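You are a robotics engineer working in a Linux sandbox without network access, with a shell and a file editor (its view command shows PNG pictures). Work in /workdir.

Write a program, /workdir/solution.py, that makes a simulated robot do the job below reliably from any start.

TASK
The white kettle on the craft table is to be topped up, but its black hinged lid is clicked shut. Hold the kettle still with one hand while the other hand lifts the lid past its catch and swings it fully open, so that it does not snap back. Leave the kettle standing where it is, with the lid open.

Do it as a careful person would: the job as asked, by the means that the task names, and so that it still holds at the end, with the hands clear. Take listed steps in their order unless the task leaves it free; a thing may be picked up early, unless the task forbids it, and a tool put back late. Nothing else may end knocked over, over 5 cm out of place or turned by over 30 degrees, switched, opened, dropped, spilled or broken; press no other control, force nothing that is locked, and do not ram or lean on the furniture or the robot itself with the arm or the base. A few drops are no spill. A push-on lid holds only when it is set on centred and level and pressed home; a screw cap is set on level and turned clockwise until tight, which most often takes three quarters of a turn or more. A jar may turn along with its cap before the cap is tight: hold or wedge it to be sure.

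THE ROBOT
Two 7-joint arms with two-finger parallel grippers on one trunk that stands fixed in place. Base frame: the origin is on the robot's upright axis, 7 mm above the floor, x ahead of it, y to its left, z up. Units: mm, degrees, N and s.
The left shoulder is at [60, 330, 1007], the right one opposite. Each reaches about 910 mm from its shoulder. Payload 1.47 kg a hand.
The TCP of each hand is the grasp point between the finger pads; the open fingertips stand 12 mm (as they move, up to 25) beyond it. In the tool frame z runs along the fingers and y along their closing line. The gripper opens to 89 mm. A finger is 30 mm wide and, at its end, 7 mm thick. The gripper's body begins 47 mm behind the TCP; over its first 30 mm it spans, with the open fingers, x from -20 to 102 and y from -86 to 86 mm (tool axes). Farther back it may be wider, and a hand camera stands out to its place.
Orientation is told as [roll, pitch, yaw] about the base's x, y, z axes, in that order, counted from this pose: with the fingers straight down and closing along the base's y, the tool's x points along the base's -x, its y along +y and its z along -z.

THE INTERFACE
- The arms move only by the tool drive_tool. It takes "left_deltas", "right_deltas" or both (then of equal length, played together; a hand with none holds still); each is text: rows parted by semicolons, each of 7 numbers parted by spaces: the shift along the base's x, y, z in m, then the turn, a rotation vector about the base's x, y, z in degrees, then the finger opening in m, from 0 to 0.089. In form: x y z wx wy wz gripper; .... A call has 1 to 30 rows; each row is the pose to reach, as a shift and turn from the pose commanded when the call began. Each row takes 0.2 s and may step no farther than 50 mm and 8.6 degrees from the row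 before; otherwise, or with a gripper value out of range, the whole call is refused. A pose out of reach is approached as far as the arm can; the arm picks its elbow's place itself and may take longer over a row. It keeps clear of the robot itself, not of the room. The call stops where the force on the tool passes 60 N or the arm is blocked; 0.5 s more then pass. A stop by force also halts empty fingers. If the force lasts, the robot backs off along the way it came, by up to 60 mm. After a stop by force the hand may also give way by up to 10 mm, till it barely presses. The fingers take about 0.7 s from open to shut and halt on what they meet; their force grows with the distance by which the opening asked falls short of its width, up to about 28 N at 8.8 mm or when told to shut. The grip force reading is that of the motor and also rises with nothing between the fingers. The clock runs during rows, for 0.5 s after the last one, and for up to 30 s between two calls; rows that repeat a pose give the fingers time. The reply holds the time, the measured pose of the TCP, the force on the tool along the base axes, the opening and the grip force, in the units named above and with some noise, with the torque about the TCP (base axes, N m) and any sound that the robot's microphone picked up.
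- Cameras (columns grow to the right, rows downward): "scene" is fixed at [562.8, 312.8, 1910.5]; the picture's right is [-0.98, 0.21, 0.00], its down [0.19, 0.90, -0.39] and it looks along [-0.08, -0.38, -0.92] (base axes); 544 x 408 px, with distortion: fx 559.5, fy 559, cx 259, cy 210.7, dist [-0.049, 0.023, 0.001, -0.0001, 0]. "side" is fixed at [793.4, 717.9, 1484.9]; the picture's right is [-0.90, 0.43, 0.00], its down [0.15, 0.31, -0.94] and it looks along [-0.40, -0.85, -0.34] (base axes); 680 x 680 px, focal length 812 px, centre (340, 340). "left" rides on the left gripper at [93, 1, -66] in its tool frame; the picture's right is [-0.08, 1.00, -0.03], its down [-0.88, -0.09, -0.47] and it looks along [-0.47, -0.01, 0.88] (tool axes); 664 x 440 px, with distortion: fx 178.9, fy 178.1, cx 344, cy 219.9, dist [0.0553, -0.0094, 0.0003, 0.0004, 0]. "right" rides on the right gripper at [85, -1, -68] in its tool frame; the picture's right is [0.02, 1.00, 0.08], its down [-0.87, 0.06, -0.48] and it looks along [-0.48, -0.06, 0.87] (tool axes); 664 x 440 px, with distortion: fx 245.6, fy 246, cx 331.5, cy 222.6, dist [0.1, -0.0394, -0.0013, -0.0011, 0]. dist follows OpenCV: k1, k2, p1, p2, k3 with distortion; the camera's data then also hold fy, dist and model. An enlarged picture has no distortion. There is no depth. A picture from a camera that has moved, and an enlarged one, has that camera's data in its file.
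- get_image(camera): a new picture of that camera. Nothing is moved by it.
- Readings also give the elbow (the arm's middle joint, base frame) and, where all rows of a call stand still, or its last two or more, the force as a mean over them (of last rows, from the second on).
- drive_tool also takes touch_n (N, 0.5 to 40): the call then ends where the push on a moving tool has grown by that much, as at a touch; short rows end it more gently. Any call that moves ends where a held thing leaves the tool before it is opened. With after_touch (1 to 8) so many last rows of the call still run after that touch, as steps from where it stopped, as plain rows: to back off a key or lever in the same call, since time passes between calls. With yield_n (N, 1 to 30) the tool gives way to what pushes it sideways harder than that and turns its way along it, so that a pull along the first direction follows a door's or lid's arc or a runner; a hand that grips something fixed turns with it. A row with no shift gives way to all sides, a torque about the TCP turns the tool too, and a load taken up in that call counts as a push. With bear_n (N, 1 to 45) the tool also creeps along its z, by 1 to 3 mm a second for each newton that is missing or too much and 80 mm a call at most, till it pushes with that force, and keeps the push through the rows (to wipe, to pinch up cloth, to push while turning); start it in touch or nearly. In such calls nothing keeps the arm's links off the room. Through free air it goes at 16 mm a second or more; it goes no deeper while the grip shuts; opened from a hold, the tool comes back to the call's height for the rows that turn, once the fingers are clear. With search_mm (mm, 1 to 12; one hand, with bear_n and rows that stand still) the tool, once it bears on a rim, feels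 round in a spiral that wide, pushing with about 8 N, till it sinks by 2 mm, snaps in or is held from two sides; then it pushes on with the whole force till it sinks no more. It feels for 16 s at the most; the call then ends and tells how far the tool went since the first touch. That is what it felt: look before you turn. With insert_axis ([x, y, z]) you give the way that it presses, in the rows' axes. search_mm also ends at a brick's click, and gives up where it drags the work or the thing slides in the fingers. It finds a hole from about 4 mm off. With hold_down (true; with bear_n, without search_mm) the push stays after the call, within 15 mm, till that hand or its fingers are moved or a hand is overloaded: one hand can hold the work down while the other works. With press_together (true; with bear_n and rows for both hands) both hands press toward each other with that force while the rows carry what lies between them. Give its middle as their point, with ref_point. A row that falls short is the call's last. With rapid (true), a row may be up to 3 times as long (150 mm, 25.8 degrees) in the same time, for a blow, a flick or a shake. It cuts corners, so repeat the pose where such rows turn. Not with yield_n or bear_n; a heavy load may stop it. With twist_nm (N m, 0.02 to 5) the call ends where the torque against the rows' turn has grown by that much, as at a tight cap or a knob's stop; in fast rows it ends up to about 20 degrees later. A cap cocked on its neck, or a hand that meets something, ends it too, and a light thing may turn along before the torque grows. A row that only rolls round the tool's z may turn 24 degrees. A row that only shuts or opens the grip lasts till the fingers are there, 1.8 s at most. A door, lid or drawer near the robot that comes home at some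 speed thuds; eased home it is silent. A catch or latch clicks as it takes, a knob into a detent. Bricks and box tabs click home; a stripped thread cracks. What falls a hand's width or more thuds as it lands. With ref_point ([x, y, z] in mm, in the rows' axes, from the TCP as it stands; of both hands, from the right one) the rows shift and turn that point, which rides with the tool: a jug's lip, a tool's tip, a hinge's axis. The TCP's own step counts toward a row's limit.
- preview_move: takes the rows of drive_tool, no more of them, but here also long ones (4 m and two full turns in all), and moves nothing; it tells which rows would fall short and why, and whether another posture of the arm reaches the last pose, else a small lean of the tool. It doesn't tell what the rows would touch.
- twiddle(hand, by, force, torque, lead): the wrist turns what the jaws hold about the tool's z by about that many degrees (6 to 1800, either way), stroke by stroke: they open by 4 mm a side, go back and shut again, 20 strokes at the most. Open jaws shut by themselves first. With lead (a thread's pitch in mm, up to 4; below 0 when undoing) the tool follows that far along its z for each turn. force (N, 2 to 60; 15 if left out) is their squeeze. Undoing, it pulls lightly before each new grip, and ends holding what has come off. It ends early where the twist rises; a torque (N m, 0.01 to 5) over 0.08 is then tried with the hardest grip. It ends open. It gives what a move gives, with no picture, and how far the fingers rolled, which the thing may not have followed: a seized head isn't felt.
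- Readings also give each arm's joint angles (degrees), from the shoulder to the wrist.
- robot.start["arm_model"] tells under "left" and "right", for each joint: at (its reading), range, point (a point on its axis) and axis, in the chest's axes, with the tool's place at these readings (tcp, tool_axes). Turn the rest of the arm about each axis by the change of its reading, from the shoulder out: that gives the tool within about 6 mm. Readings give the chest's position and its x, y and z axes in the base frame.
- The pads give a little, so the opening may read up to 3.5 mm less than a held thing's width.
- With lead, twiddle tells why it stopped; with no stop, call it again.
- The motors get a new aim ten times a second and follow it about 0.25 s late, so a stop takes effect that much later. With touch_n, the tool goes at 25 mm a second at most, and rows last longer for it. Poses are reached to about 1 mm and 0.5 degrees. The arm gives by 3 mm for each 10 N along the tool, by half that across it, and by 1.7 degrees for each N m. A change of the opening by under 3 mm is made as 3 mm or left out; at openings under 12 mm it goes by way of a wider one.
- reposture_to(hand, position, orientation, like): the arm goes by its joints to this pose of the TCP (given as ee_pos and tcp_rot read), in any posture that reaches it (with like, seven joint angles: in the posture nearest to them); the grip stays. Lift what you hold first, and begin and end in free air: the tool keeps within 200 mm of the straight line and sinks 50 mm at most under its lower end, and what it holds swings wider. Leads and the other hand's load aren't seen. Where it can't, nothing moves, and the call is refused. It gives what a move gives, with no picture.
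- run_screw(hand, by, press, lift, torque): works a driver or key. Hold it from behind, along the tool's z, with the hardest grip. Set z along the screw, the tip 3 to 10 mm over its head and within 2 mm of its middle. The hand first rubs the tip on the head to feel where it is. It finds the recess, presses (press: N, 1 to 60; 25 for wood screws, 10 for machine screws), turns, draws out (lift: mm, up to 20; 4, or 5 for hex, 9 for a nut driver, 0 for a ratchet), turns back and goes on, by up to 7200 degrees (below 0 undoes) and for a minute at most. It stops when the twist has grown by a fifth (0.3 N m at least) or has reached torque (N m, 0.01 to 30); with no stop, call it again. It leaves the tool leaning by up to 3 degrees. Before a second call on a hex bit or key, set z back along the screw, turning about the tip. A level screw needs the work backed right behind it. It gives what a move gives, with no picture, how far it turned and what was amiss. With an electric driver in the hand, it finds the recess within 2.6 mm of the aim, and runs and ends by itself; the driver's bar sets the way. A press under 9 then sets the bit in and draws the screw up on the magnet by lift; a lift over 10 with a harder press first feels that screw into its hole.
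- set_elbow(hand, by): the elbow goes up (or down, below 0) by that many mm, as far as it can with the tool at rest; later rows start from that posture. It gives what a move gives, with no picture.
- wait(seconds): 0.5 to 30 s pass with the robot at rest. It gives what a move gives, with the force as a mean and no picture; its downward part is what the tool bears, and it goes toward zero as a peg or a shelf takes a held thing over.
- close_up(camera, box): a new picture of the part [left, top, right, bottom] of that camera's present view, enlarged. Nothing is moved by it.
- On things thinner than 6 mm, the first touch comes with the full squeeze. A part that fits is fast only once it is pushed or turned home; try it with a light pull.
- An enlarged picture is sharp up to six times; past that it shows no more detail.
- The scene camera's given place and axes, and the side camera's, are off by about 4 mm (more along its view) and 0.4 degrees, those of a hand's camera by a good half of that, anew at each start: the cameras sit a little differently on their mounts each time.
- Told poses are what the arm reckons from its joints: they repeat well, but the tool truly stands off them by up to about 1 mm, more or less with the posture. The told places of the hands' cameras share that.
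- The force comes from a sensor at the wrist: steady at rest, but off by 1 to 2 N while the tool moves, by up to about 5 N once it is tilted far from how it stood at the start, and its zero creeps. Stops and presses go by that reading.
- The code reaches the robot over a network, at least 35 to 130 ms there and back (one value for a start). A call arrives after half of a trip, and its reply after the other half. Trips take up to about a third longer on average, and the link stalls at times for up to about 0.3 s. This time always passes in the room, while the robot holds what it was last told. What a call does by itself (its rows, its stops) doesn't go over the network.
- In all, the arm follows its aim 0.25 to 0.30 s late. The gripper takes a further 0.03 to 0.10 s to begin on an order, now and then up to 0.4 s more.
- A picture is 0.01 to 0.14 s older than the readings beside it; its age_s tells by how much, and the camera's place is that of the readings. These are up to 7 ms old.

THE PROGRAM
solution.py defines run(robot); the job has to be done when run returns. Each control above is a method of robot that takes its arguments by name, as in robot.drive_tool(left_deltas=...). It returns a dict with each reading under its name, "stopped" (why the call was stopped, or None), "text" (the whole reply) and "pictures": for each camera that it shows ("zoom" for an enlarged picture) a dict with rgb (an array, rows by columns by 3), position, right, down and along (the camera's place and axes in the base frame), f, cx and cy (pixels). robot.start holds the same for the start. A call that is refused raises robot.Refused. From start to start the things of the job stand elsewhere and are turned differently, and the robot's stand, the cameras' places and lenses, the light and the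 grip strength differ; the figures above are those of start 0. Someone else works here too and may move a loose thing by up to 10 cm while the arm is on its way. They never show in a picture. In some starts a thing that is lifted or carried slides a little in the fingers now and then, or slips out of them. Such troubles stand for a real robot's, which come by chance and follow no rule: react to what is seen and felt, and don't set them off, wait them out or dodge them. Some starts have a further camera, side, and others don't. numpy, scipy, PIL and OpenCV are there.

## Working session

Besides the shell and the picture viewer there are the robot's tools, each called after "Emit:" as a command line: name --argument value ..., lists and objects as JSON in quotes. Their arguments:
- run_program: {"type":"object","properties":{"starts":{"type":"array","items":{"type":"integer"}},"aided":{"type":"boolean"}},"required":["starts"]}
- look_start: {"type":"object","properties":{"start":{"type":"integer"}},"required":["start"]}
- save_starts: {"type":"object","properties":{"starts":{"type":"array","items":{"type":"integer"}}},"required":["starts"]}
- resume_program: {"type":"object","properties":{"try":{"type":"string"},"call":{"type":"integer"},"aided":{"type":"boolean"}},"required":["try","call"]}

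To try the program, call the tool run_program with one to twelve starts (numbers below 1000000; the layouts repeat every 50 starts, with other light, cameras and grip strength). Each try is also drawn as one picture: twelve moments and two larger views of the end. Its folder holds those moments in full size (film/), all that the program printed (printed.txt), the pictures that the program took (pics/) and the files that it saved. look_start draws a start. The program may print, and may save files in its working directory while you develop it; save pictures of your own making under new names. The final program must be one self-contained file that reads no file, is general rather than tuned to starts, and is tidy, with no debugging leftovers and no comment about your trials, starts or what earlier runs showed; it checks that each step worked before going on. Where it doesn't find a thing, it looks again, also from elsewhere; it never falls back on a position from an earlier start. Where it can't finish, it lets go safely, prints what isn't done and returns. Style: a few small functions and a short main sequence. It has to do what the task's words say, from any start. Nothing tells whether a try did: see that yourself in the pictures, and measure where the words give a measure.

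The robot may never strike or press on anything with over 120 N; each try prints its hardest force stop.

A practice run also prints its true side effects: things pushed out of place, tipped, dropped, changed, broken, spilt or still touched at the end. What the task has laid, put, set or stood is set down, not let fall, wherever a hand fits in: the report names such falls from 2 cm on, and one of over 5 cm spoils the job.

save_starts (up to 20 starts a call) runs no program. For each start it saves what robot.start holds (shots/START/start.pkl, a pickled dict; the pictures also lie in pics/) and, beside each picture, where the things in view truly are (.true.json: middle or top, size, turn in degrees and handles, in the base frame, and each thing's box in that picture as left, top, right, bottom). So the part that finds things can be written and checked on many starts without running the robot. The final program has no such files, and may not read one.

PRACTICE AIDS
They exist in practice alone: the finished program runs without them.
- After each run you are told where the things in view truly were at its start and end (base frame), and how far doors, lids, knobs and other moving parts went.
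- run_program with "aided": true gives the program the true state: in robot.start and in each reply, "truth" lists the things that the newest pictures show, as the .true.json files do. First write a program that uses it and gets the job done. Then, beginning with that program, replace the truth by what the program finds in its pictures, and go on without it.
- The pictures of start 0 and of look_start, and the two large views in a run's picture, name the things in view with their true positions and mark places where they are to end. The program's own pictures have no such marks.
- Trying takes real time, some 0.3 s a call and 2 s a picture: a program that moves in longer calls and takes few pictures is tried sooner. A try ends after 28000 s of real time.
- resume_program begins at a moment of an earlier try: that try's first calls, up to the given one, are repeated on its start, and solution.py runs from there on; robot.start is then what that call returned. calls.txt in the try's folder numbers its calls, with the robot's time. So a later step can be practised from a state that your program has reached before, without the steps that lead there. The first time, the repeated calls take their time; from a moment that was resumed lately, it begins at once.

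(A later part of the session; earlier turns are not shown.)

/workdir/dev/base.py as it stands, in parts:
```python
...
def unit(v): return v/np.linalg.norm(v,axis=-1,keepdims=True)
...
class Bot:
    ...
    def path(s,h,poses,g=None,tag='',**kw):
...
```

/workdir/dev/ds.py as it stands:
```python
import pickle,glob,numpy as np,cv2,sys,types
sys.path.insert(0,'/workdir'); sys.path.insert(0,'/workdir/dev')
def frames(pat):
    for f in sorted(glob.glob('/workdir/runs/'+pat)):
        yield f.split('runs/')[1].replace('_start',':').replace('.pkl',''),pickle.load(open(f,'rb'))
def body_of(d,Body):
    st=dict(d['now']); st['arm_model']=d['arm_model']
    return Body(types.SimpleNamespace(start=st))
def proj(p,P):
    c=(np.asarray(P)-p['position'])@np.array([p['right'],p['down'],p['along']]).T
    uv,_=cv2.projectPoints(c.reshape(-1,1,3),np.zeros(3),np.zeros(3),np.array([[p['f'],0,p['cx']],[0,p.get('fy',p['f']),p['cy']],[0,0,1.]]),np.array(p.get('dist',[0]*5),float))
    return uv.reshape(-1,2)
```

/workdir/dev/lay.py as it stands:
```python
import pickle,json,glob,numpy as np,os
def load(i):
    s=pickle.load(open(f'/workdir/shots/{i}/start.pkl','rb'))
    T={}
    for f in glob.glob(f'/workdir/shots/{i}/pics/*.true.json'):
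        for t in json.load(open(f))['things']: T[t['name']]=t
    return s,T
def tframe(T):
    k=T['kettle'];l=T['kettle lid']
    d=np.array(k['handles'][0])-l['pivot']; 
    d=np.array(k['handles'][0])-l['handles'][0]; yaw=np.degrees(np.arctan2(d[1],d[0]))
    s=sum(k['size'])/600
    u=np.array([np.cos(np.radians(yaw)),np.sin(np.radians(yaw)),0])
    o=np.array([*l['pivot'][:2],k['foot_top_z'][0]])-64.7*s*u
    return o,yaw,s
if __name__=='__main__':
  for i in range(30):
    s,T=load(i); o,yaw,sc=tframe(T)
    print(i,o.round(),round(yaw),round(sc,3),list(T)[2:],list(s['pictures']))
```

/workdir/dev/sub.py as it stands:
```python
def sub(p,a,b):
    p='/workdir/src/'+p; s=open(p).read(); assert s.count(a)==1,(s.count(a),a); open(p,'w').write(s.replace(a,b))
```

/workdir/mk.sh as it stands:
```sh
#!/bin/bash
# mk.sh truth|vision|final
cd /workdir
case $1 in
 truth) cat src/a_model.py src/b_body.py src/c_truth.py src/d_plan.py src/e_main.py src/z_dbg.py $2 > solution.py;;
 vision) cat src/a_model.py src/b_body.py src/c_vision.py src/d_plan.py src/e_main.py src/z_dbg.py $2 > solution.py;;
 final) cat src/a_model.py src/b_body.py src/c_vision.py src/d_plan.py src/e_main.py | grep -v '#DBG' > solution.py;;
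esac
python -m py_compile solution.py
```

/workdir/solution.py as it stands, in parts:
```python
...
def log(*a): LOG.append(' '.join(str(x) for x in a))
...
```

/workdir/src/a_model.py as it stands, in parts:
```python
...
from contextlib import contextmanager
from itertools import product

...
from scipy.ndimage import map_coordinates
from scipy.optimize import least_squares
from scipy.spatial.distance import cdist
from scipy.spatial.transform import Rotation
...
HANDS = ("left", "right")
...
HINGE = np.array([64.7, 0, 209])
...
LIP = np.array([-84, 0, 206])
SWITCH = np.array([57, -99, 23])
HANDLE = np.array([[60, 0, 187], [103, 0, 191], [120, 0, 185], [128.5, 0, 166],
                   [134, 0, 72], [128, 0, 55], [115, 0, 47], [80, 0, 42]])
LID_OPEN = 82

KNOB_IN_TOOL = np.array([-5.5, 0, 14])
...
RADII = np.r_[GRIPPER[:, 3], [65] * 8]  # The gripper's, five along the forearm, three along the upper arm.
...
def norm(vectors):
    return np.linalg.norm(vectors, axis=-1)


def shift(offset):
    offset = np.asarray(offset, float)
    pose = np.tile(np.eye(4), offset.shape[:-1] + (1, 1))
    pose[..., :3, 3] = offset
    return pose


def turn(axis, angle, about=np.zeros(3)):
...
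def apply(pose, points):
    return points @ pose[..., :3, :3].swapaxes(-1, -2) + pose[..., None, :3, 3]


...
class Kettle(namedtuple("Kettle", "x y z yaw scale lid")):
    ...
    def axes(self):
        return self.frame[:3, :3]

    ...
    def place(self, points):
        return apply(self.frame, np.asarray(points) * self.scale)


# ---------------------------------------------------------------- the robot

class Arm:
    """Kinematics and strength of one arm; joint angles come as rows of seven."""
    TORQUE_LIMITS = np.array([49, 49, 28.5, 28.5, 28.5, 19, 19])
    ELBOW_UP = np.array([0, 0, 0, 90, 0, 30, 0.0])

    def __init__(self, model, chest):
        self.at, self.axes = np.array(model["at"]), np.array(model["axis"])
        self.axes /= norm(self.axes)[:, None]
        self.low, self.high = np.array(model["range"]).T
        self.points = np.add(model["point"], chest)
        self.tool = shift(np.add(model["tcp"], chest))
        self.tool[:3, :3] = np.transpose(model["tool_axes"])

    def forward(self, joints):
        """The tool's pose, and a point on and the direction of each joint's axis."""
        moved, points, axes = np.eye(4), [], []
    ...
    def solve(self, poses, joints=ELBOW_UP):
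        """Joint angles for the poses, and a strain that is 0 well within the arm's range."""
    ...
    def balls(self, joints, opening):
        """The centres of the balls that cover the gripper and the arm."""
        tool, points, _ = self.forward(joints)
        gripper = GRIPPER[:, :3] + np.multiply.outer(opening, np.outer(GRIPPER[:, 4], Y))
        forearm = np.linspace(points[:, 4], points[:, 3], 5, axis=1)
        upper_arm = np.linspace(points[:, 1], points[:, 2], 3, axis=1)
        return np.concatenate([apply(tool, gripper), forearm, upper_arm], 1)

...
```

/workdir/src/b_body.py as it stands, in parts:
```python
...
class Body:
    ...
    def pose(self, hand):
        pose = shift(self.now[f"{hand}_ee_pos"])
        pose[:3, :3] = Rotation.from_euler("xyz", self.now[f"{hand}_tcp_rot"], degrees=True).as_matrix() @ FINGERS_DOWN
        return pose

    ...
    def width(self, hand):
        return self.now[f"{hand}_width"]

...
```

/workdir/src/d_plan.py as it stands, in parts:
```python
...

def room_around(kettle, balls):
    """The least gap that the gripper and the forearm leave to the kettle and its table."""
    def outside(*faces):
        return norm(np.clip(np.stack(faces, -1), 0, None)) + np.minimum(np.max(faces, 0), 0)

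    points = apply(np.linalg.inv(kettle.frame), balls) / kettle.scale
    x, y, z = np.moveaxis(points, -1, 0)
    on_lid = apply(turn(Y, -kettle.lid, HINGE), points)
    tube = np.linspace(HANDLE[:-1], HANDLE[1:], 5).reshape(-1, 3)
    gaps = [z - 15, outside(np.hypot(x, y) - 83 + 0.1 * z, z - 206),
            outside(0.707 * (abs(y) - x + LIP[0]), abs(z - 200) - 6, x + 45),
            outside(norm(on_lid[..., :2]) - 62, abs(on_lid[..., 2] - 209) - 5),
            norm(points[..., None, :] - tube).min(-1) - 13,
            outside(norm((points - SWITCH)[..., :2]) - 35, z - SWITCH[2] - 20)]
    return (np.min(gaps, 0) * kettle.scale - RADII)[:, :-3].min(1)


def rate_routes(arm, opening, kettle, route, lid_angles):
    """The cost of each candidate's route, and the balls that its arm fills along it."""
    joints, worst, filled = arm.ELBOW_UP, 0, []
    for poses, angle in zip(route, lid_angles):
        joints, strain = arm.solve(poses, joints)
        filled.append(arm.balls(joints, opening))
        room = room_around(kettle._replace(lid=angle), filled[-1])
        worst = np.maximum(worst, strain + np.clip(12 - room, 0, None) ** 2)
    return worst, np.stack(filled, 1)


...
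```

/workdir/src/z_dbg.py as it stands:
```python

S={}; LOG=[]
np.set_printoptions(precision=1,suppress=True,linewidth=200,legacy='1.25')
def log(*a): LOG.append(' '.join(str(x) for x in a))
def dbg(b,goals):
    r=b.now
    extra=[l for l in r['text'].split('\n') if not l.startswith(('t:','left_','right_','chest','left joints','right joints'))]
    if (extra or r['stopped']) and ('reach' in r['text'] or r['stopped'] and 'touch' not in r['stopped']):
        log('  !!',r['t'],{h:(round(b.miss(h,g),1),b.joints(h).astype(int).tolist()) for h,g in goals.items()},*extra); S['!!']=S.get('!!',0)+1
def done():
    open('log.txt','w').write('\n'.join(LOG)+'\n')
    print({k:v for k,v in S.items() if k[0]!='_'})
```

View /tmp/a.png

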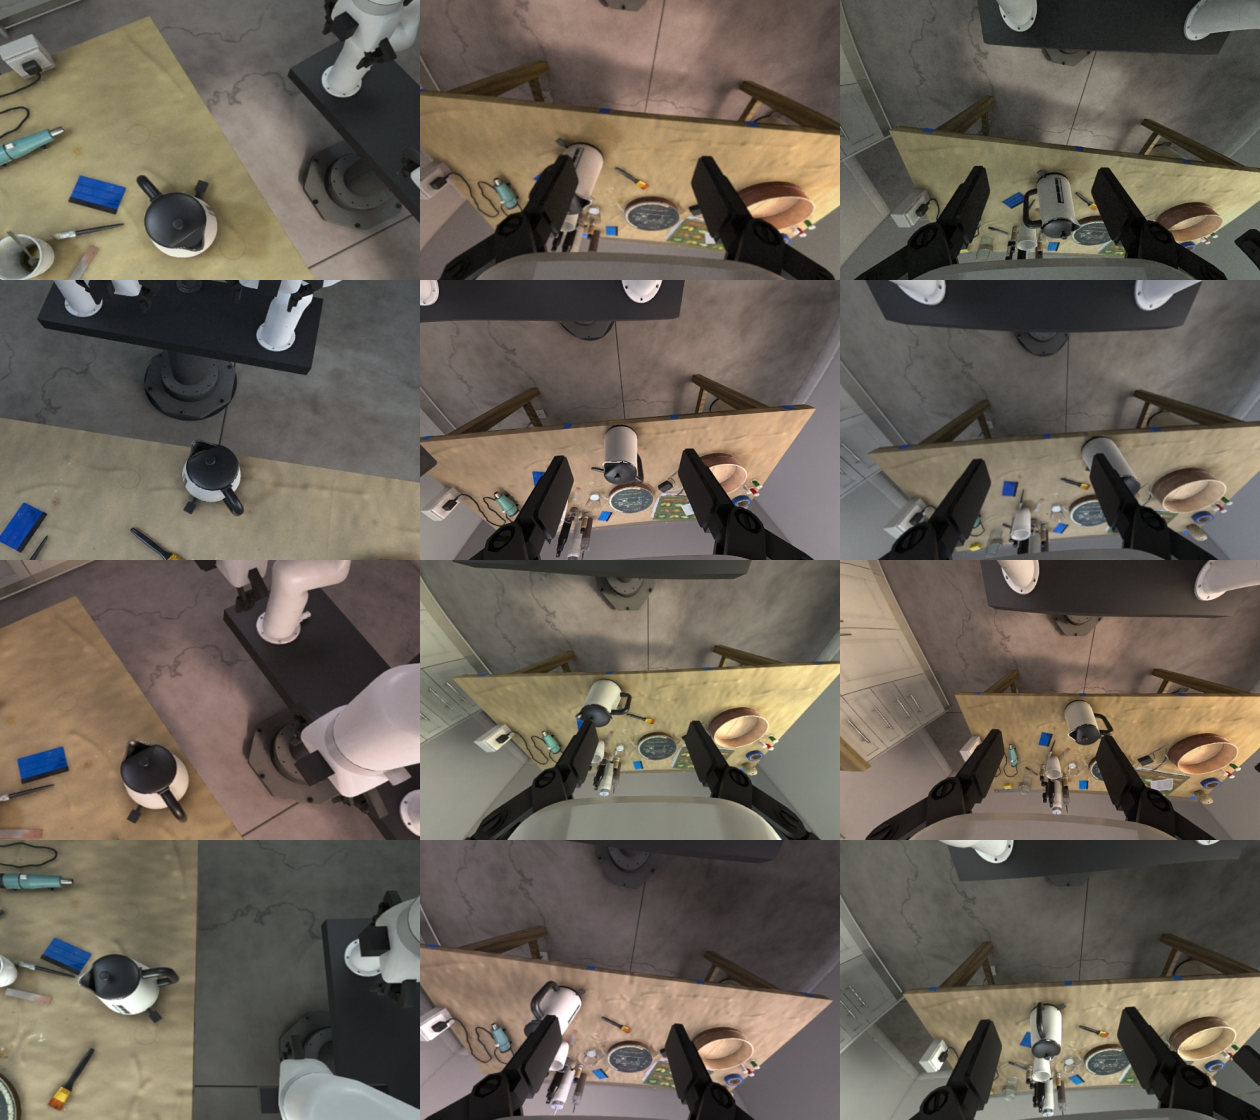

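```bash
cd /workdir && python - <<'E'
import sys; sys.path.insert(0,'dev')
from sub import sub
s=open('src/d_plan.py').read()
a=s.index('def room_around'); b=s.index('def rate_routes')
s=s[:a]+s[b:]
s=s.replace("room = room_around(kettle._replace(lid=angle), filled[-1])","room = (kettle._replace(lid=angle).distance(filled[-1]) - RADII)[:, :-3].min(1)")
open('src/d_plan.py','w').write(s)
sub('a_model.py','''        return apply(self.frame, np.asarray(points) * self.scale)
''','''        return apply(self.frame, np.asarray(points) * self.scale)

    def own(self, points):
        return (points - self[:3]) @ self.axes / self.scale

    def distance(self, points):
        """How far points lie outside the kettle and its table; below 0 they are inside."""
        def outside(*faces):
            return norm(np.clip(np.stack(faces, -1), 0, None)) + np.minimum(np.max(faces, 0), 0)

        points = self.own(points)
        x, y, z = np.moveaxis(points, -1, 0)
        on_lid = apply(turn(Y, -self.lid, HINGE), points)
        return self.scale * np.min([
            z - 8, outside(np.hypot(x, y) - body_radius(z), z - 206),
            outside(0.707 * (abs(y) - x + LIP[0]), abs(z - 200) - 6, x + 45),
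            outside(norm(on_lid[..., :2]) - 62, abs(on_lid[..., 2] - 209) - 5, -45 - on_lid[..., 0]),
            cdist(points.reshape(-1, 3), along_line(HANDLE)[0]).min(1).reshape(z.shape) - HANDLE_RADIUS,
            outside(norm((points - SWITCH)[..., :2]) - 35, z - SWITCH[2] - 20)], 0)
''')
sub('a_model.py','''def shift(offset):''','''def unit(vectors):
    return vectors / norm(vectors)[..., None]


def along_line(corners, spacing=9):
    """Evenly spaced points on a polyline, and its direction at each."""
    run = np.r_[0, np.cumsum(norm(np.diff(corners, axis=0)))]
    marks = np.linspace(0, run[-1], round(run[-1] / spacing) + 1)
    points = np.transpose([np.interp(marks, run, values) for values in corners.T])
    return (points[1:] + points[:-1]) / 2, unit(np.diff(points, axis=0))


def arc(radius, height, span=180):
    angles = np.radians(np.linspace(-span, span, 60))
    return np.c_[radius * np.cos(angles), radius * np.sin(angles), np.full(60, height)]


def body_radius(height):
    return 83.3 - 0.103 * height


def shift(offset):''')
sub('a_model.py','LID_OPEN = 82\n','HANDLE_RADIUS = 12.5\nLID_OPEN = 82\n')
sub('a_model.py','''        self.at, self.axes = np.array(model["at"]), np.array(model["axis"])
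        self.axes /= norm(self.axes)[:, None]
''','''        self.at, self.axes = np.array(model["at"]), unit(np.array(model["axis"]))
''')
E
cat > src/c_vision.py <<'E'


# ---------------------------------------------------------------- seeing

MOUTH = along_line(np.vstack([LIP, arc(62, 207, 138), LIP]))
LID_RIM = along_line(arc(62, 209, 137)[np.r_[:60, 0]])
FOOT = along_line(arc(82, 13), 14)


class View:
    """A picture that can be read at points in space, except where an arm is in the way."""

    def __init__(self, picture, balls, slack):
        self.position, self.focal, self.slack = np.array(picture["position"]), picture["f"], slack
        lens = np.array([[self.focal, 0, picture["cx"]], [0, picture.get("fy", self.focal), picture["cy"]], Z])
        self.matrix = lens @ [picture["right"], picture["down"], picture["along"]]
        rgb = cv2.GaussianBlur(picture["rgb"].astype(np.float32), (0, 0), 0.6)
        red, green, blue = np.log(rgb / rgb.mean((0, 1)) + 0.15).transpose(2, 0, 1)
        layers = np.dstack([(red + green) / 2, 2 * blue - red, np.ones_like(red)])
        layers = cv2.undistort(layers, lens, np.array(picture.get("dist", [0.0] * 5)))
        self.layers = layers.transpose(2, 0, 1)[:2]  # Brightness, and whiteness against the brown table.
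        rows, columns = np.indices(red.shape)
        rays = unit(np.dstack([columns, rows, np.ones_like(rows)]) @ np.linalg.inv(self.matrix).T)
        self.reach = np.where(layers[..., 2] > 0.99, np.inf, 0)
        for centre, radius in zip(balls - self.position, np.tile(RADII, 2) + 7):
            if norm(centre) > radius:
                covered = rays @ centre > np.sqrt(centre @ centre - radius ** 2)
                self.reach[covered] = np.minimum(self.reach[covered], norm(centre) - radius)

    def read(self, points, layer=0):
        rays = points - self.position
        columns, rows, depth = np.moveaxis(rays @ self.matrix.T, -1, 0)
        pixels = np.array([rows, columns]) / np.maximum(depth, 1e-3)
        values = map_coordinates(self.layers, [layer + 0 * depth, *pixels], order=1)
        return np.where(norm(rays) < map_coordinates(self.reach, pixels, order=0), values, np.nan)


def outline(kettle, view):
    """The kettle's edges that show in a view: points, normals toward the lighter side, and which part each is on."""
    eye, lid = kettle.own(view.position), turn(Y, kettle.lid, HINGE)

    def rim(points, tangents, side=1):
        normals = unit(np.cross(tangents, eye - points))
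        return points, side * normals * np.sign(np.sum(normals * (points - points.mean(0)), 1))[:, None]

    middles, across = rim(*along_line(HANDLE))
    spread = np.arccos(np.clip(body_radius(eye[2]) / norm(eye[:2]), -1, 1))
    angles, heights = np.array(list(product(np.arctan2(eye[1], eye[0]) + [-spread, spread], range(25, 190, 14)))).T
    outward = np.c_[np.cos(angles), np.sin(angles), 0 * angles]
    parts = {"mouth": rim(*MOUTH), "foot": rim(*FOOT, -1),
             "handle": (np.r_[middles + HANDLE_RADIUS * across, middles - HANDLE_RADIUS * across], np.r_[across, -across]),
             "wall": (body_radius(heights)[:, None] * outward + np.outer(heights, Z), -outward - 0.1 * Z)}
    if kettle.lid > 10:
        parts["lid"] = rim(apply(lid, LID_RIM[0]), LID_RIM[1] @ lid[:3, :3].T)
    points, normals = (np.concatenate(values) for values in zip(*parts.values()))
    names = np.repeat(list(parts), [len(part[0]) for part in parts.values()])
    points, normals = kettle.place(points), normals @ kettle.axes.T
    sight = points + np.multiply.outer(np.geomspace(2, 200, 20), unit(view.position - points))
    shown = (kettle.distance(sight).min(0) > -2.5) & np.isfinite(view.read(points))
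    return points[shown], normals[shown], names[shown]


def nearest_edges(view, points, normals, names, span):
    """How far along each normal the picture's clearest edge lies, and its contrast."""
    pixel = np.maximum(norm(points - view.position) / view.focal, 0.7)[:, None]
    offsets = np.linspace(-1, 1, 41) * np.maximum(span, 2 * pixel)
    dark, light = (view.read(points[:, None] + (offsets + side * pixel)[..., None] * normals[:, None],
                             (names == "wall")[:, None]) for side in (-1, 1))
    contrast = np.nan_to_num(light - dark) * (1 - 0.4 * np.linspace(-1, 1, 41) ** 2)
    return np.take_along_axis(offsets, contrast.argmax(1)[:, None], 1)[:, 0], contrast.max(1), pixel[:, 0]
E
./mk.sh vision && cat >> dev/ds.py <<'E'
import solution as V
def views_of(d):
    b=body_of(d,V.Body); balls=np.concatenate([b.balls(h) for h in V.HANDS])
    return [V.View(d['pics'][c],balls,7 if c=='scene' else 2.5) for c in('scene','left','right')]
def draw(v,k,size=400,span=5,full=False):
    im=np.clip((v.layers[0]+2)*80,0,255).astype(np.uint8); im=np.dstack([im]*3); im[v.reach<V.norm(v.position-k[:3]),0]//=2
    def px(P): q=(P-v.position)@v.matrix.T; return q[:,:2]/q[:,2:]
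    P,N,names=V.outline(k,v)
    if len(P)<3: return np.zeros((size,size,3),np.uint8)
    off,con,_=V.nearest_edges(v,P,N,names,span)[:3]
    u=px(P); e=px(P+N*off[:,None]); c=(u.min(0)+u.max(0))/2; h=(u.max(0)-u.min(0)).max()*.6+5
    if full: c=np.array(im.shape[1::-1])/2; h=c[0]
    z=size/2/h; M=np.array([[z,0,size/2-z*c[0]],[0,z,size/2-z*c[1]]]); im=cv2.warpAffine(im,M,(size,size),flags=cv2.INTER_CUBIC)
    for a,b,cc in zip(u,e,con):
        a=(a-c)*z+size/2; b=(b-c)*z+size/2
        cv2.line(im,a.round().astype(int),b.round().astype(int),(0,255,0) if cc>.15 else (255,0,255),1); cv2.circle(im,a.round().astype(int),1,(0,0,255),-1)
    return im
E
python - <<'E'
import sys,time; sys.path.insert(0,'/workdir/dev')
from ds import *
rows=[]
for pat in ('030_start29/v1.pkl','030_start0/v2.pkl','030_start0/v5.pkl'):
  for name,d in frames(pat):
    t=time.time(); vs=views_of(d); print(time.time()-t)
    rows.append(np.hstack([draw(v,V.Kettle(*d['k']),450) for v in vs]))
cv2.imwrite('/tmp/a.png',np.vstack(rows))
E
```

```text
0.09469747543334961
0.08371949195861816
0.07770228385925293
```

View /tmp/a.png

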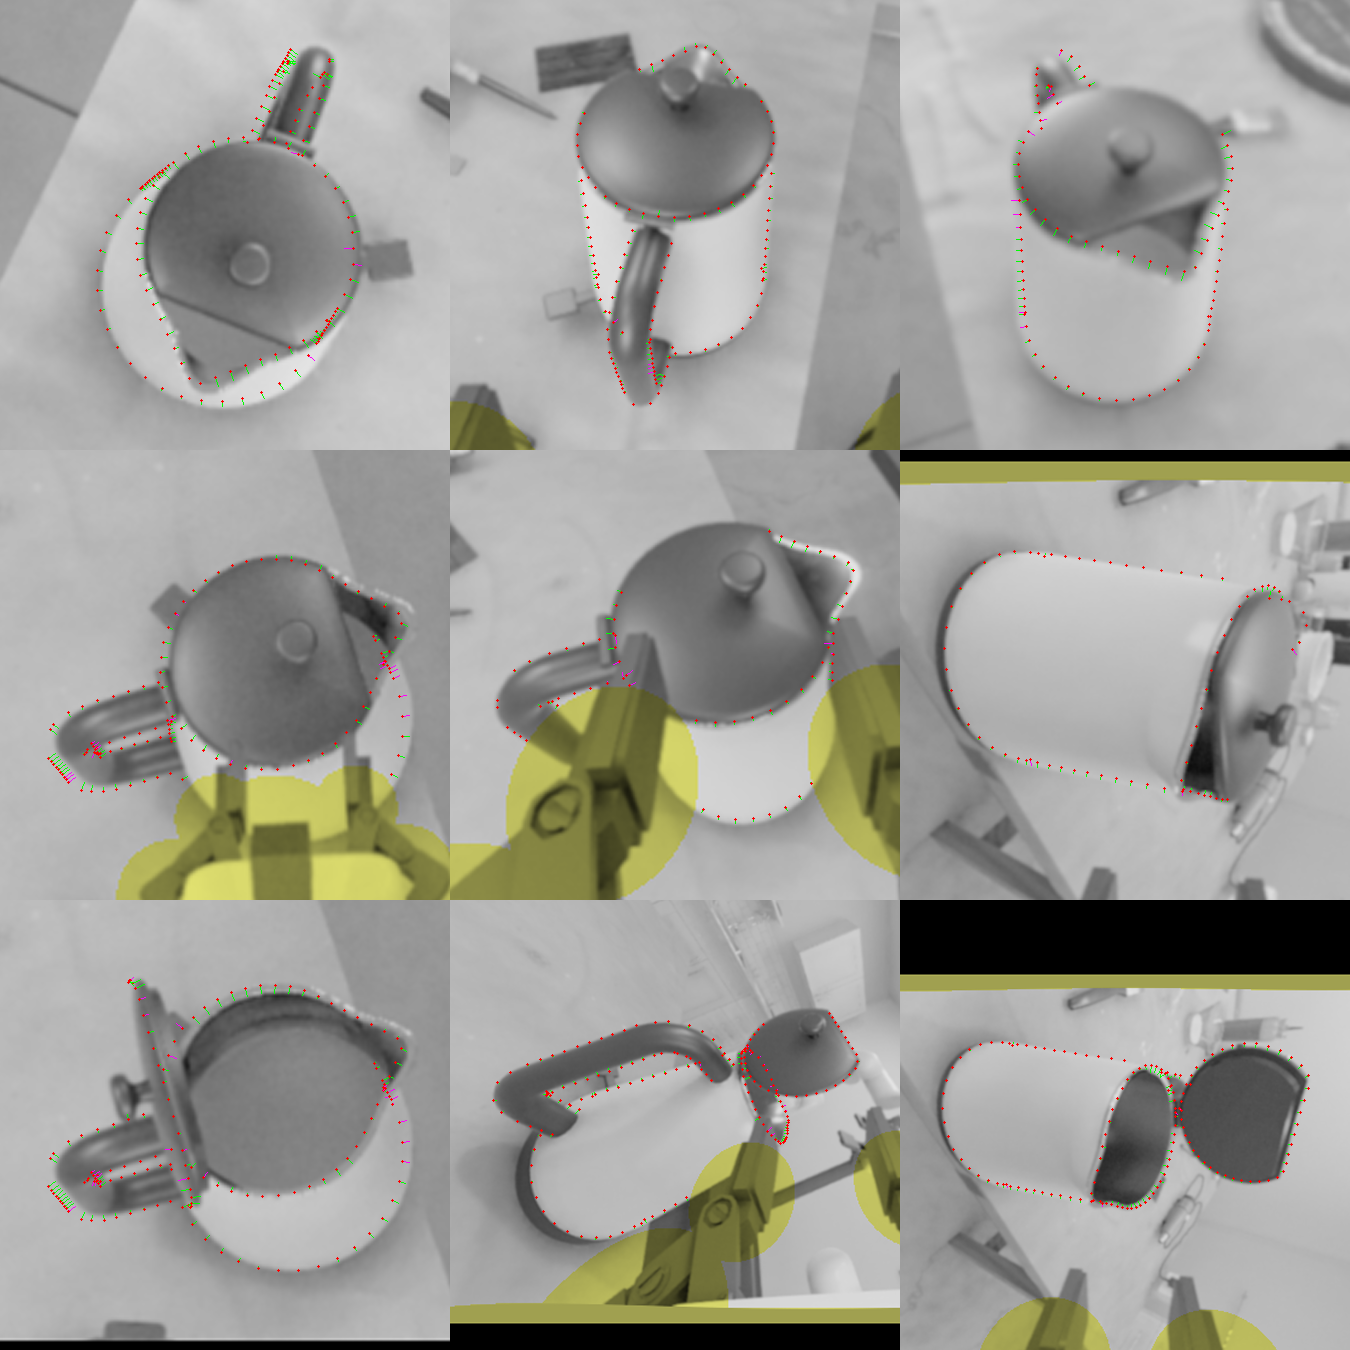

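```bash
cd /workdir && cat > src/c_vision.py <<'E'


# ---------------------------------------------------------------- seeing

CAMERA_SLACK = {"scene": 7, "left": 2.5, "right": 2.5}  # How far each may be off, as seen at the kettle.
MOUTH = np.vstack([LIP, arc(62, 207, 138), LIP])
LID_RIM = arc(62, 209, 137)[np.r_[:60, 0]]
Edges = namedtuple("Edges", "points normals parts offsets contrasts pixel")


class View:
    """A picture that can be read at points in space, except where an arm is in the way."""

    def __init__(self, picture, body, slack):
        self.position, self.focal, self.slack = np.array(picture["position"]), picture["f"], slack
        lens = np.array([[self.focal, 0, picture["cx"]], [0, picture.get("fy", self.focal), picture["cy"]], Z])
        self.matrix = lens @ [picture["right"], picture["down"], picture["along"]]
        rgb = cv2.GaussianBlur(picture["rgb"].astype(np.float32), (0, 0), 0.6)
        red, green, blue = np.log(rgb / (rgb.mean((0, 1)) + 1) + 0.15).transpose(2, 0, 1)
        layers = np.dstack([(red + green) / 2, 2 * blue - red, np.ones_like(red)])
        layers = cv2.undistort(layers, lens, np.array(picture.get("dist", [0.0] * 5)))
        self.layers = layers.transpose(2, 0, 1)[:2]  # Brightness, and whiteness against the brown table.
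        rows, columns = np.indices(red.shape)
        rays = unit(np.dstack([columns, rows, np.ones_like(rows)]) @ np.linalg.inv(self.matrix).T)
        self.reach = np.where(layers[..., 2] > 0.99, 1e6, 0)
        for hand in HANDS:
            fingertips = apply(body.pose(hand), np.outer([-0.5, 0.5], Y) * (body.width(hand) + 8) + 10 * Z)
            for centre, radius in zip(np.r_[fingertips, body.balls(hand)] - self.position, np.r_[19, 19, RADII + 6]):
                if norm(centre) > radius:
                    covered = rays @ centre > np.sqrt(centre @ centre - radius ** 2)
                    self.reach[covered] = np.minimum(self.reach[covered], norm(centre) - radius)

    def read(self, points, layer=0):
        rays = points - self.position
        columns, rows, depth = np.moveaxis(rays @ self.matrix.T, -1, 0)
        pixels = np.array([rows, columns]) / np.maximum(depth, 1e-3)
        values = map_coordinates(self.layers, [layer + 0 * depth, *pixels], order=1)
        return np.where(norm(rays) < map_coordinates(self.reach, pixels, order=0), values, np.nan)


def outline(kettle, view):
    """The kettle's edges that show in a view: points, normals toward the lighter side, and the part each is on."""
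    def line(corners, side=1):
        points, tangents = along_line(corners)
        normals = np.cross(tangents, unit(eye - points))
        normals *= side * np.where(np.sum(normals * (points - points.mean(0)), 1) < 0, -1, 1)[:, None]
        broadside = norm(normals) > 0.45
        return points[broadside], unit(normals[broadside])

    eye = kettle.own(view.position)
    middles, across = (np.tile(values, (2, 1)) for values in line(HANDLE))
    across[:len(across) // 2] *= -1
    spread = np.degrees(np.arccos(np.clip(body_radius(eye[2]) / norm(eye[:2]), -1, 0.9)))
    foot = apply(turn(Z, np.degrees(np.arctan2(eye[1], eye[0]))), arc(body_radius(13), 13, spread))
    top = foot * [1, 1, 0] * body_radius(190) / body_radius(13) + 190 * Z
    parts = {"mouth": line(MOUTH), "handle": (middles + HANDLE_RADIUS * across, across),
             "body": line(np.vstack([top[0], foot, top[-1]]), -1)}
    if kettle.lid > 10:
        parts["lid"] = line(apply(turn(Y, kettle.lid, HINGE), LID_RIM))
    points, normals = (np.concatenate(values) for values in zip(*parts.values()))
    names = np.repeat(list(parts), [len(part[0]) for part in parts.values()])
    points, normals = kettle.place(points), normals @ kettle.axes.T
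    sight = points + np.multiply.outer(np.geomspace(2, 200, 24), unit(view.position - points))
    shown = (kettle.distance(sight).min(0) > -2) & np.isfinite(view.read(points))
    return points[shown], normals[shown], names[shown]


def match_edges(kettle, view, span):
    """For each point of the outline, the picture's clearest edge within this span along its normal."""
    points, normals, parts = outline(kettle, view)
    pixel = np.maximum(norm(points - view.position) / view.focal, 0.7)
    across = np.linspace(-1, 1, 31)[:, None]
    offsets = across * np.maximum(span, 2.5 * pixel)
    dark, light = (view.read(points + (offsets + side * pixel)[..., None] * normals, parts == "body") for side in (-1, 1))
    contrasts = np.nan_to_num(light - dark) * (1 - 0.4 * across ** 2)
    return Edges(points, normals, parts, offsets[contrasts.argmax(0), range(len(points))], contrasts.max(0), pixel)


def fit(kettle, views, spans):
    """Move the model onto the edges in all views, allowing for each camera's slack."""
    for span in spans:
        slopes, offsets, weights = [], [], []
        for view, which in zip(views, np.eye(len(views))):
            edges = match_edges(kettle, view, span)
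            arms, on_lid = edges.points - kettle[:3], (edges.parts == "lid")[:, None]
            motions = [np.radians(np.cross(Z, arms)), arms / kettle.scale,
                       np.radians(np.cross(kettle.axes[:, 1], edges.points - kettle.place([HINGE]))) * on_lid]
            slopes.append(np.c_[edges.normals, np.sum(edges.normals * motions, 2).T, np.kron(which, edges.normals)])
            offsets.append(edges.offsets)
            weights.append(np.clip(edges.contrasts / 0.3, 0, 1) / (1 + edges.pixel))
        slopes, offsets, weights = (np.concatenate(values) for values in (slopes, offsets, weights))
        stiffness = np.diag(np.r_[30, 30, 30, 15, 0.05, 10, np.repeat([view.slack for view in views], 3)] ** -2.0)
        change = np.zeros(len(stiffness))
        for tolerance in np.geomspace(span, 0.8 + span / 10, 8):
            weighed = slopes.T * weights ** 2 / (1 + ((offsets - slopes @ change) / tolerance) ** 2) ** 1.5
            change = np.linalg.solve(weighed @ slopes + stiffness,
                                     weighed @ offsets - stiffness @ np.r_[[0] * 6, *(view.error for view in views)])
        kettle = Kettle(*(change[:6] + kettle))
        for view, error in zip(views, change[6:].reshape(-1, 3)):
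            view.error = view.error + error
    return kettle
E
python - <<'E'
import sys; sys.path.insert(0,'/workdir/dev')
from sub import sub
sub('c_vision.py','''        self.position, self.focal, self.slack = np.array(picture["position"]), picture["f"], slack
''','''        self.position = self.told = np.array(picture["position"])
        self.focal, self.slack = picture["f"], slack
''')
sub('c_vision.py','''    """Move the model onto the edges in all views, allowing for each camera's slack."""
''','''    """Move the model onto the edges in all views, allowing for each camera's slack.

    Also return, for each part, the share of its outline that the pictures bear out.
    """
    views = [copy(view) for view in views]
''')
sub('c_vision.py','''        change = np.zeros(len(stiffness))
''','''        change, used = np.zeros(len(stiffness)), np.concatenate([[0] * 6, *(view.told - view.position for view in views)])
''')
sub('c_vision.py','''stiffness,
                                     weighed @ offsets - stiffness @ np.r_[[0] * 6, *(view.error for view in views)])''','''stiffness, weighed @ offsets - stiffness @ used)''')
sub('c_vision.py','''            view.error = view.error + error
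    return kettle
''','''            view.position = view.position - error
    return kettle, support(kettle, views, 6)


def support(kettle, views, span):
    edges = Edges(*(np.concatenate(values) for values in zip(*(match_edges(kettle, view, span) for view in views))))
    found = np.clip(edges.contrasts / 0.2, 0, 1) ** 2 * (abs(edges.offsets) < edges.pixel + span / 2 - 2)
    return {part: found[edges.parts == part].sum() / (np.sum(edges.parts == part) + 5)
            for part in ("mouth", "handle", "body", "lid")}


def likeness(shares):
    return (shares["mouth"] + shares["handle"] + shares["body"]) / 3


def dark_discs(views, count):
    """The places within the arms' reach that look most like a dark, level disc of the lid's size."""
    places = np.mgrid[350:1000:11, -550:550:11, 900:1230:15].reshape(3, -1).T
    scores = np.zeros(len(places))
    for view, way in product(views, arc(1, 0)[::5]):
        scores += np.nan_to_num(np.clip(view.read(places + 74 * way) - view.read(places + 44 * way), -0.6, 0.6))
    for _ in range(count):
        yield places[scores.argmax()]
        scores[norm((places - places[scores.argmax()]) * [1, 1, 0.6]) < 45] = -np.inf


def search(views):
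    """The kettle that fits the views best, with no knowledge of where it stands."""
    fits = []
    for place in dark_discs(views, 6):
        guesses = [Kettle(*(place - 0.95 * HINGE * Z), yaw, 0.95, 0) for yaw in range(0, 360, 10)]
        guess = max(guesses, key=lambda kettle: likeness(support(kettle, views, 20)))
        fits.append(fit(guess, views, (22, 16, 12, 8, 5, 4, 3)))
    return fits
''')
sub('a_model.py','from itertools import product','from copy import copy\nfrom itertools import product')
sub('a_model.py','from scipy.optimize import least_squares\n','')
E
./mk.sh vision && cat >> dev/ds.py <<'E'
def err(k,t):
    P=[V.KNOB,V.BAR,V.LIP]; return k.place(P)-t.place(P)
E
cat > dev/v1.py <<'E'
import time
from ds import *
rng=np.random.default_rng(0)
for st in (1,2,3,4,5):
    E=[];Su=[];L=[];t0=time.time()
    for name,d in list(frames(f'030*/v{st}.pkl'))+list(frames(f'026*/v{st}.pkl')):
        if name.startswith(('026:8','026:29')): continue
        t=V.Kettle(*d['k']); vs=views_of(d)
        g=V.Kettle(*(np.array(t)+rng.normal(size=6)*[2,2,2,1.5,.005,0]))
        k,su=V.fit(g,vs,(12,8,5,4,3)); e=err(k,t)
        E.append(np.r_[(e[0]@t.axes),V.norm(e),k.yaw-t.yaw,(k.scale/t.scale-1)*100,k.lid-t.lid]); Su.append(list(su.values()))
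    E=np.array(E);Su=np.array(Su)*100
    print(st,len(E),'mean',E.mean(0),'sd',E.std(0),'max',abs(E).max(0),'sup',Su.mean(0).astype(int),Su.min(0).astype(int),round((time.time()-t0)/len(E),2))
E
python dev/v1.py
```

```text
Traceback (most recent call last):
  File "/workdir/dev/v1.py", line 8, in <module>
    t=V.Kettle(*d['k']); vs=views_of(d)
                            ~~~~~~~~^^^
  File "/workdir/dev/ds.py", line 16, in views_of
    return [V.View(d['pics'][c],balls,7 if c=='scene' else 2.5) for c in('scene','left','right')]
            ~~~~~~^^^^^^^^^^^^^^^^^^^^^^^^^^^^^^^^^^^^^^^^^^^^^
  File "/workdir/solution.py", line 378, in __init__
    fingertips = apply(body.pose(hand), np.outer([-0.5, 0.5], Y) * (body.width(hand) + 8) + 10 * Z)
                       ^^^^^^^^^
AttributeError: 'numpy.ndarray' object has no attribute 'pose'
```

```bash
cd /workdir && sed -i "s/V.View(d\['pics'\]\[c\],balls,/V.View(d['pics'][c],b,/" dev/ds.py && python dev/v1.py
```

```text
1 22 mean [ 0.8  0.   1.2  2.8  3.3  2.8 -0.1  0.5  0. ] sd [1.6 1.4 1.7 1.1 1.2 1.2 0.4 0.7 0. ] max [3.9 3.6 5.2 5.3 5.7 5.3 0.8 1.9 0. ] sup [79 78 87  0] [64 61 74  0] 0.14
2 22 mean [ 1.3 -0.7  0.7  3.2  4.   3.5  0.1 -0.2  0. ] sd [1.7 1.6 2.1 1.6 1.4 1.8 0.7 1.1 0. ] max [4.3 3.6 4.6 6.3 7.5 6.8 2.  2.  0. ] sup [78 66 82  0] [69 37 56  0] 0.14
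3 22 mean [ 0.9 -0.3 -0.2  3.5  4.2  3.7 -0.3  0.2  0. ] sd [2.2 1.9 2.3 1.7 2.6 1.8 0.9 1.1 0. ] max [ 5.3  5.   4.4  7.8 11.   7.5  2.9  2.   0. ] sup [76 67 81  0] [67 37 61  0] 0.14
4 22 mean [ 1.5 -0.1 -1.   3.9  3.8  4.6 -0.2 -1.1  0. ] sd [3.2 1.8 1.7 2.1 1.8 2.5 0.9 1.2 1.9] max [8.  4.5 3.9 8.3 8.5 9.8 1.5 3.  3.7] sup [57 73 72 71] [41 55 54 48] 0.15
5 12 mean [ 0.6 -0.5 -0.4  2.9  3.4  3.3  0.1 -0.8  0.3] sd [2.2 1.5 1.5 1.3 1.6 1.3 0.8 0.6 1.7] max [4.4 3.2 2.7 5.1 7.1 6.1 1.6 1.9 2.9] sup [50 74 76 76] [43 54 63 64] 0.15
```

```bash
cd /workdir && python - <<'E'
import sys; sys.path.insert(0,'/workdir/dev')
from sub import sub
s=open('src/c_vision.py').read()
s=s[:s.index('def fit(')]+'''def support(kettle, views, span):
    """For each part, the share of its outline that has an edge of the pictures near it."""
    edges = Edges(*(np.concatenate(values) for values in zip(*(match_edges(kettle, view, span) for view in views))))
    found = np.clip(edges.contrasts / 0.2, 0, 1) ** 2 * (abs(edges.offsets) < edges.pixel + span / 2 - 2)
    return {part: found[edges.parts == part].sum() / (np.sum(edges.parts == part) + 5)
            for part in ("mouth", "handle", "body", "lid")}


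def likeness(shares):
    return (shares["mouth"] + shares["handle"] + shares["body"]) / 3


def edge_equations(kettle, view, which, span):
    """How the outline moves with the kettle's values and the view's errors, how far it should, and how surely."""
    edges = match_edges(kettle, view, span)
    arms, on_lid = edges.points - kettle[:3], (edges.parts == "lid")[:, None]
    motions = [np.radians(np.cross(Z, arms)), arms / kettle.scale,
               np.radians(np.cross(kettle.axes[:, 1], edges.points - kettle.place([HINGE]))) * on_lid]
    levers = np.radians(np.cross(edges.points - view.position, edges.normals))
    by_camera = -np.c_[edges.normals @ view.axes.T, levers @ view.axes.T]
    slopes = np.c_[edges.normals, np.sum(edges.normals * motions, 2).T, np.kron(which, by_camera)]
    return slopes, edges.offsets, (np.clip(edges.contrasts / 0.3, 0, 1) / (WS * (1 + edges.pixel))) ** 2


WS = 2
def fit(kettle, errors, covariance, views, spans=(20, 14, 10, 7, 5, 4, 3)):
    """Move the model onto the edges in all views, and refine the cameras' errors along with it."""
    known, state = np.r_[kettle, errors.ravel()], np.r_[kettle, errors.ravel()]
    stiffness = np.linalg.inv(covariance + FREEDOM)
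    for span in spans:
        equations = [edge_equations(kettle, view.corrected(error), which, span)
                     for view, error, which in zip(views, errors, np.eye(3))]
        slopes, offsets, weights = (np.concatenate(values) for values in zip(*equations))
        change = np.zeros(len(state))
        for tolerance in np.geomspace(span, 0.8 + span / 10, 8):
            weighed = slopes.T * weights * (3 / span) / (1 + ((offsets - slopes @ change) / tolerance) ** 2) ** 1.5
            change = np.linalg.solve(weighed @ slopes + stiffness, weighed @ offsets - stiffness @ (state - known))
        state += change
        kettle, errors = Kettle(*state[:6]), state[6:].reshape(3, 6)
    shares = support(kettle, list(map(View.corrected, views, errors)), 6)
    return Sighting(kettle, errors, np.linalg.inv(weighed @ slopes + stiffness), shares)


def dark_discs(views, count):
    """The places within the arms' reach that look most like a dark, level disc of the lid's size."""
    places = np.mgrid[350:1000:11, -550:550:11, 900:1230:15].reshape(3, -1).T
    scores = np.zeros(len(places))
    for view, way in product(views, arc(1, 0)[::5]):
        scores += np.nan_to_num(np.clip(view.read(places + 74 * way) - view.read(places + 44 * way), -0.6, 0.6))
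    for _ in range(count):
        yield places[scores.argmax()]
        scores[norm((places - places[scores.argmax()]) * [1, 1, 0.6]) < 45] = -np.inf


def search(views):
    """Fit the kettle at each place where it might stand."""
    for place in dark_discs(views, 6):
        guesses = [Kettle(*(place - 0.95 * HINGE * Z), yaw, 0.95, 0) for yaw in range(0, 360, 10)]
        guess = max(guesses, key=lambda kettle: likeness(support(kettle, views, 20)))
        yield fit(guess, np.zeros((3, 6)), UNKNOWN, views)
'''
open('src/c_vision.py','w').write(s)
sub('c_vision.py','''CAMERA_SLACK = {"scene": 7, "left": 2.5, "right": 2.5}  # How far each may be off, as seen at the kettle.
''','''CAMERAS = ("scene", *HANDS)
# Variances of the kettle's values and of each camera's shift and turn: at first, and added between two looks.
UNKNOWN = np.diag(np.r_[0, 0, 30, 0, 0.05, 0, 4, 4, 7, [0.4] * 3, ([2.2] * 3 + [0.22] * 3) * 2] ** 2)
FREEDOM = np.diag(np.r_[30, 30, 0.3, 15, 0, 10, [0] * 18] ** 2)
''')
sub('c_vision.py','''offsets contrasts pixel")
''','''offsets contrasts pixel")
Sighting = namedtuple("Sighting", "kettle errors covariance shares")
''')
sub('c_vision.py','''    def __init__(self, picture, body, slack):
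        self.position = self.told = np.array(picture["position"])
        self.focal, self.slack = picture["f"], slack
        lens = np.array([[self.focal, 0, picture["cx"]], [0, picture.get("fy", self.focal), picture["cy"]], Z])
        self.matrix = lens @ [picture["right"], picture["down"], picture["along"]]
''','''    def __init__(self, picture, body):
        self.position, self.focal = np.array(picture["position"]), picture["f"]
        self.axes = np.array([picture["right"], picture["down"], picture["along"]])
        self.lens = np.array([[self.focal, 0, picture["cx"]], [0, picture.get("fy", self.focal), picture["cy"]], Z])
''')
sub('c_vision.py','undistort(layers, lens,','undistort(layers, self.lens,')
sub('c_vision.py','np.linalg.inv(self.matrix).T)','np.linalg.inv(self.lens @ self.axes).T)')
sub('c_vision.py','rays @ self.matrix.T,','rays @ (self.lens @ self.axes).T,')
sub('c_vision.py','''    def read(''','''    def corrected(self, error):
        """This view with its camera shifted along and turned about its own axes."""
        view = copy(self)
        view.position = self.position + error[:3] @ self.axes
        view.axes = turn(error[3:], -1)[:3, :3] @ self.axes
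        return view

    def read(''')
E
./mk.sh vision; sed -i "s/V.View(d\['pics'\]\[c\],b,7 if c=='scene' else 2.5)/V.View(d['pics'][c],b)/" dev/ds.py
cat >> dev/ds.py <<'E'
import lay,os
def start_frame(i):
    s,T=lay.load(i); o,yaw,sc=lay.tframe(T)
    return dict(pics=s['pictures'],now=s,arm_model=s['arm_model'],k=(*o,yaw,sc,0))
def sequences():
    for r in sorted(glob.glob('/workdir/runs/030_*')+glob.glob('/workdir/runs/026_*')):
        if r.endswith(('026_start8','026_start29')): continue
        i=int(r.split('start')[1]); F=[d for n,d in frames(os.path.basename(r)+'/v?.pkl')]
        f0=start_frame(i); f0['k']=F[0]['k']
        yield os.path.basename(r).replace('_start',':'),[f0]+F
E
cat > dev/v1.py <<'E'
import time
from ds import *
def evaluate(D,quiet=False):
    rng=np.random.default_rng(0); E=[[] for _ in range(6)]; Su=[[] for _ in range(6)]; out=[]
    for name,F in D:
        t=F[0][0]; b=(V.Kettle(*(np.array(t)+rng.normal(size=6)*[3,3,3,2,.01,0])),np.zeros((3,6)),V.UNKNOWN)
        for st,(t,vs) in enumerate(F):
            b=V.fit(b[0]._replace(lid=t.lid),b[1],b[2],vs); k=b.kettle; e=err(k,t); out.append((name,st,t,vs,b))
            E[st].append(np.r_[(e[0]@t.axes),V.norm(e),(k.yaw-t.yaw+180)%360-180,(k.scale/t.scale-1)*100,k.lid-t.lid]); Su[st].append(list(b.shares.values()))
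    for st in range(6):
        e=np.array(E[st]);s=np.array(Su[st])*100
        if not quiet or st==2: print(st,'mean',e.mean(0),'sd',e.std(0)[[0,1,2,6,7,8]],'max',abs(e).max(0)[3:],'sup',s.mean(0).astype(int),s.min(0).astype(int))
    return out
def data(): return [(n,[(V.Kettle(*d['k']),views_of(d)) for d in F]) for n,F in sequences()]
if __name__=='__main__':
    D=data()
    for V.WS in (2,4): evaluate(D)
E
python dev/v1.py
```

```text
0 mean [ 0.1 -1.1  1.1  4.3  4.2  4.5 -0.   0.6  0. ] sd [2.3 2.3 3.2 0.4 0.6 0. ] max [10.4 10.4 11.   1.   2.1  0. ] sup [80 77 84  0] [74 53 70  0]
1 mean [ 0.5 -0.1  1.2  2.1  2.3  2.  -0.   0.5  0. ] sd [0.8 0.9 1.4 0.4 0.4 0. ] max [3.7 4.5 3.4 0.9 1.3 0. ] sup [78 76 86  0] [65 59 76  0]
2 mean [ 0.3 -0.4  1.   2.   2.5  2.3  0.2  0.5  0. ] sd [1.  0.9 1.3 0.9 0.4 0. ] max [3.4 4.1 5.5 2.5 1.4 0. ] sup [73 63 81  0] [47 37 54  0]
3 mean [0.3 0.  0.6 2.2 3.  2.7 0.1 0.4 0. ] sd [1.1 1.4 1.5 1.4 0.4 0. ] max [5.6 9.3 6.5 4.1 1.4 0. ] sup [72 61 80  0] [41 25 48  0]
4 mean [ 0.3 -0.4 -0.1  2.5  2.9  2.8  0.1  0.4  0.1] sd [1.4 1.7 1.8 0.9 0.4 2. ] max [ 6.8 11.9  5.3  2.4  1.4  4.1] sup [45 67 77 67] [19 46 55 35]
5 mean [ 0.5 -0.5  0.6  1.8  2.   2.2  0.1  0.4 -1.7] sd [1.  1.3 0.9 0.6 0.3 2.2] max [4.  3.5 4.9 1.3 1.1 4.1] sup [45 70 83 67] [37 53 61 56]
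0 mean [ 0.5 -1.3  1.6  5.1  5.   5.2 -0.1  0.3  0. ] sd [3.2 2.3 3.3 0.4 0.6 0. ] max [10.6 10.8 10.5  1.1  1.7  0. ] sup [80 74 79  0] [67 53 56  0]
1 mean [ 0.7 -0.1  1.2  2.5  2.7  2.4  0.   0.3  0. ] sd [1.5 0.9 1.4 0.4 0.4 0. ] max [4.1 5.2 4.2 1.1 1.4 0. ] sup [74 74 83  0] [57 53 69  0]
2 mean [ 0.6 -0.4  1.   2.5  2.7  2.7  0.2  0.3  0. ] sd [1.5 1.1 1.4 0.8 0.5 0. ] max [4.  4.8 4.8 2.2 1.4 0. ] sup [70 61 78  0] [45 37 58  0]
3 mean [ 0.6 -0.2  0.7  2.6  3.1  3.   0.1  0.3  0. ] sd [1.6 1.5 1.6 1.  0.5 0. ] max [5.7 6.9 5.8 2.6 1.5 0. ] sup [68 58 77  0] [41 33 58  0]
4 mean [ 0.6 -0.7 -0.   2.8  3.4  3.2  0.2  0.3  0.3] sd [1.8 1.8 1.9 1.1 0.5 2. ] max [ 6.8 11.6  6.3  2.4  1.4  4.3] sup [45 66 75 65] [18 47 52 38]
5 mean [ 0.5 -0.7  0.7  2.1  2.3  2.5  0.1  0.2 -1.1] sd [1.4 1.5 1.  0.8 0.4 2.1] max [5.2 5.  6.8 1.4 1.2 4. ] sup [47 69 80 65] [38 51 61 35]
```

```bash
cd /workdir && sed -i 's/@v.matrix.T/@(v.lens@v.axes).T/' dev/ds.py && cat > dev/v2.py <<'E'
from v1 import *
D=data(); out=evaluate(D,True)
c=[o for o in out if o[1] in(2,3)]
c.sort(key=lambda o:V.likeness(o[4].shares))
rows=[]
for name,st,t,vs,b in c[:3]:
    print(name,st,V.norm(err(b.kettle,t)),b.errors)
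    rows.append(np.hstack([draw(v.corrected(e),b.kettle,450) for v,e in zip(vs,b.errors)]))
cv2.imwrite('/tmp/a.png',np.vstack(rows))
E
python dev/v2.py
```

```text
2 mean [ 0.3 -0.4  1.   2.   2.5  2.3  0.2  0.5  0. ] sd [1.  0.9 1.3 0.9 0.4 0. ] max [3.4 4.1 5.5 2.5 1.4 0. ] sup [73 63 81  0] [47 37 54  0]
030:17 3 [1.7 9.3 3.6] [[ 1.1  1.4  1.3 -0.1  0.1 -0. ]
 [-1.  -1.  -0.4  0.  -0.1  0. ]
 [-0.6  0.2 -0.3  0.  -0.   0. ]]Traceback (most recent call last):
  File "/workdir/dev/v2.py", line 8, in <module>
    rows.append(np.hstack([draw(v.corrected(e),b.kettle,450) for v,e in zip(vs,b.errors)]))
                           ~~~~^^^^^^^^^^^^^^^^^^^^^^^^^^^^^
  File "/workdir/dev/ds.py", line 22, in draw
    off,con,_=V.nearest_edges(v,P,N,names,span)[:3]
              ^^^^^^^^^^^^^^^
AttributeError: module 'solution' has no attribute 'nearest_edges'
```

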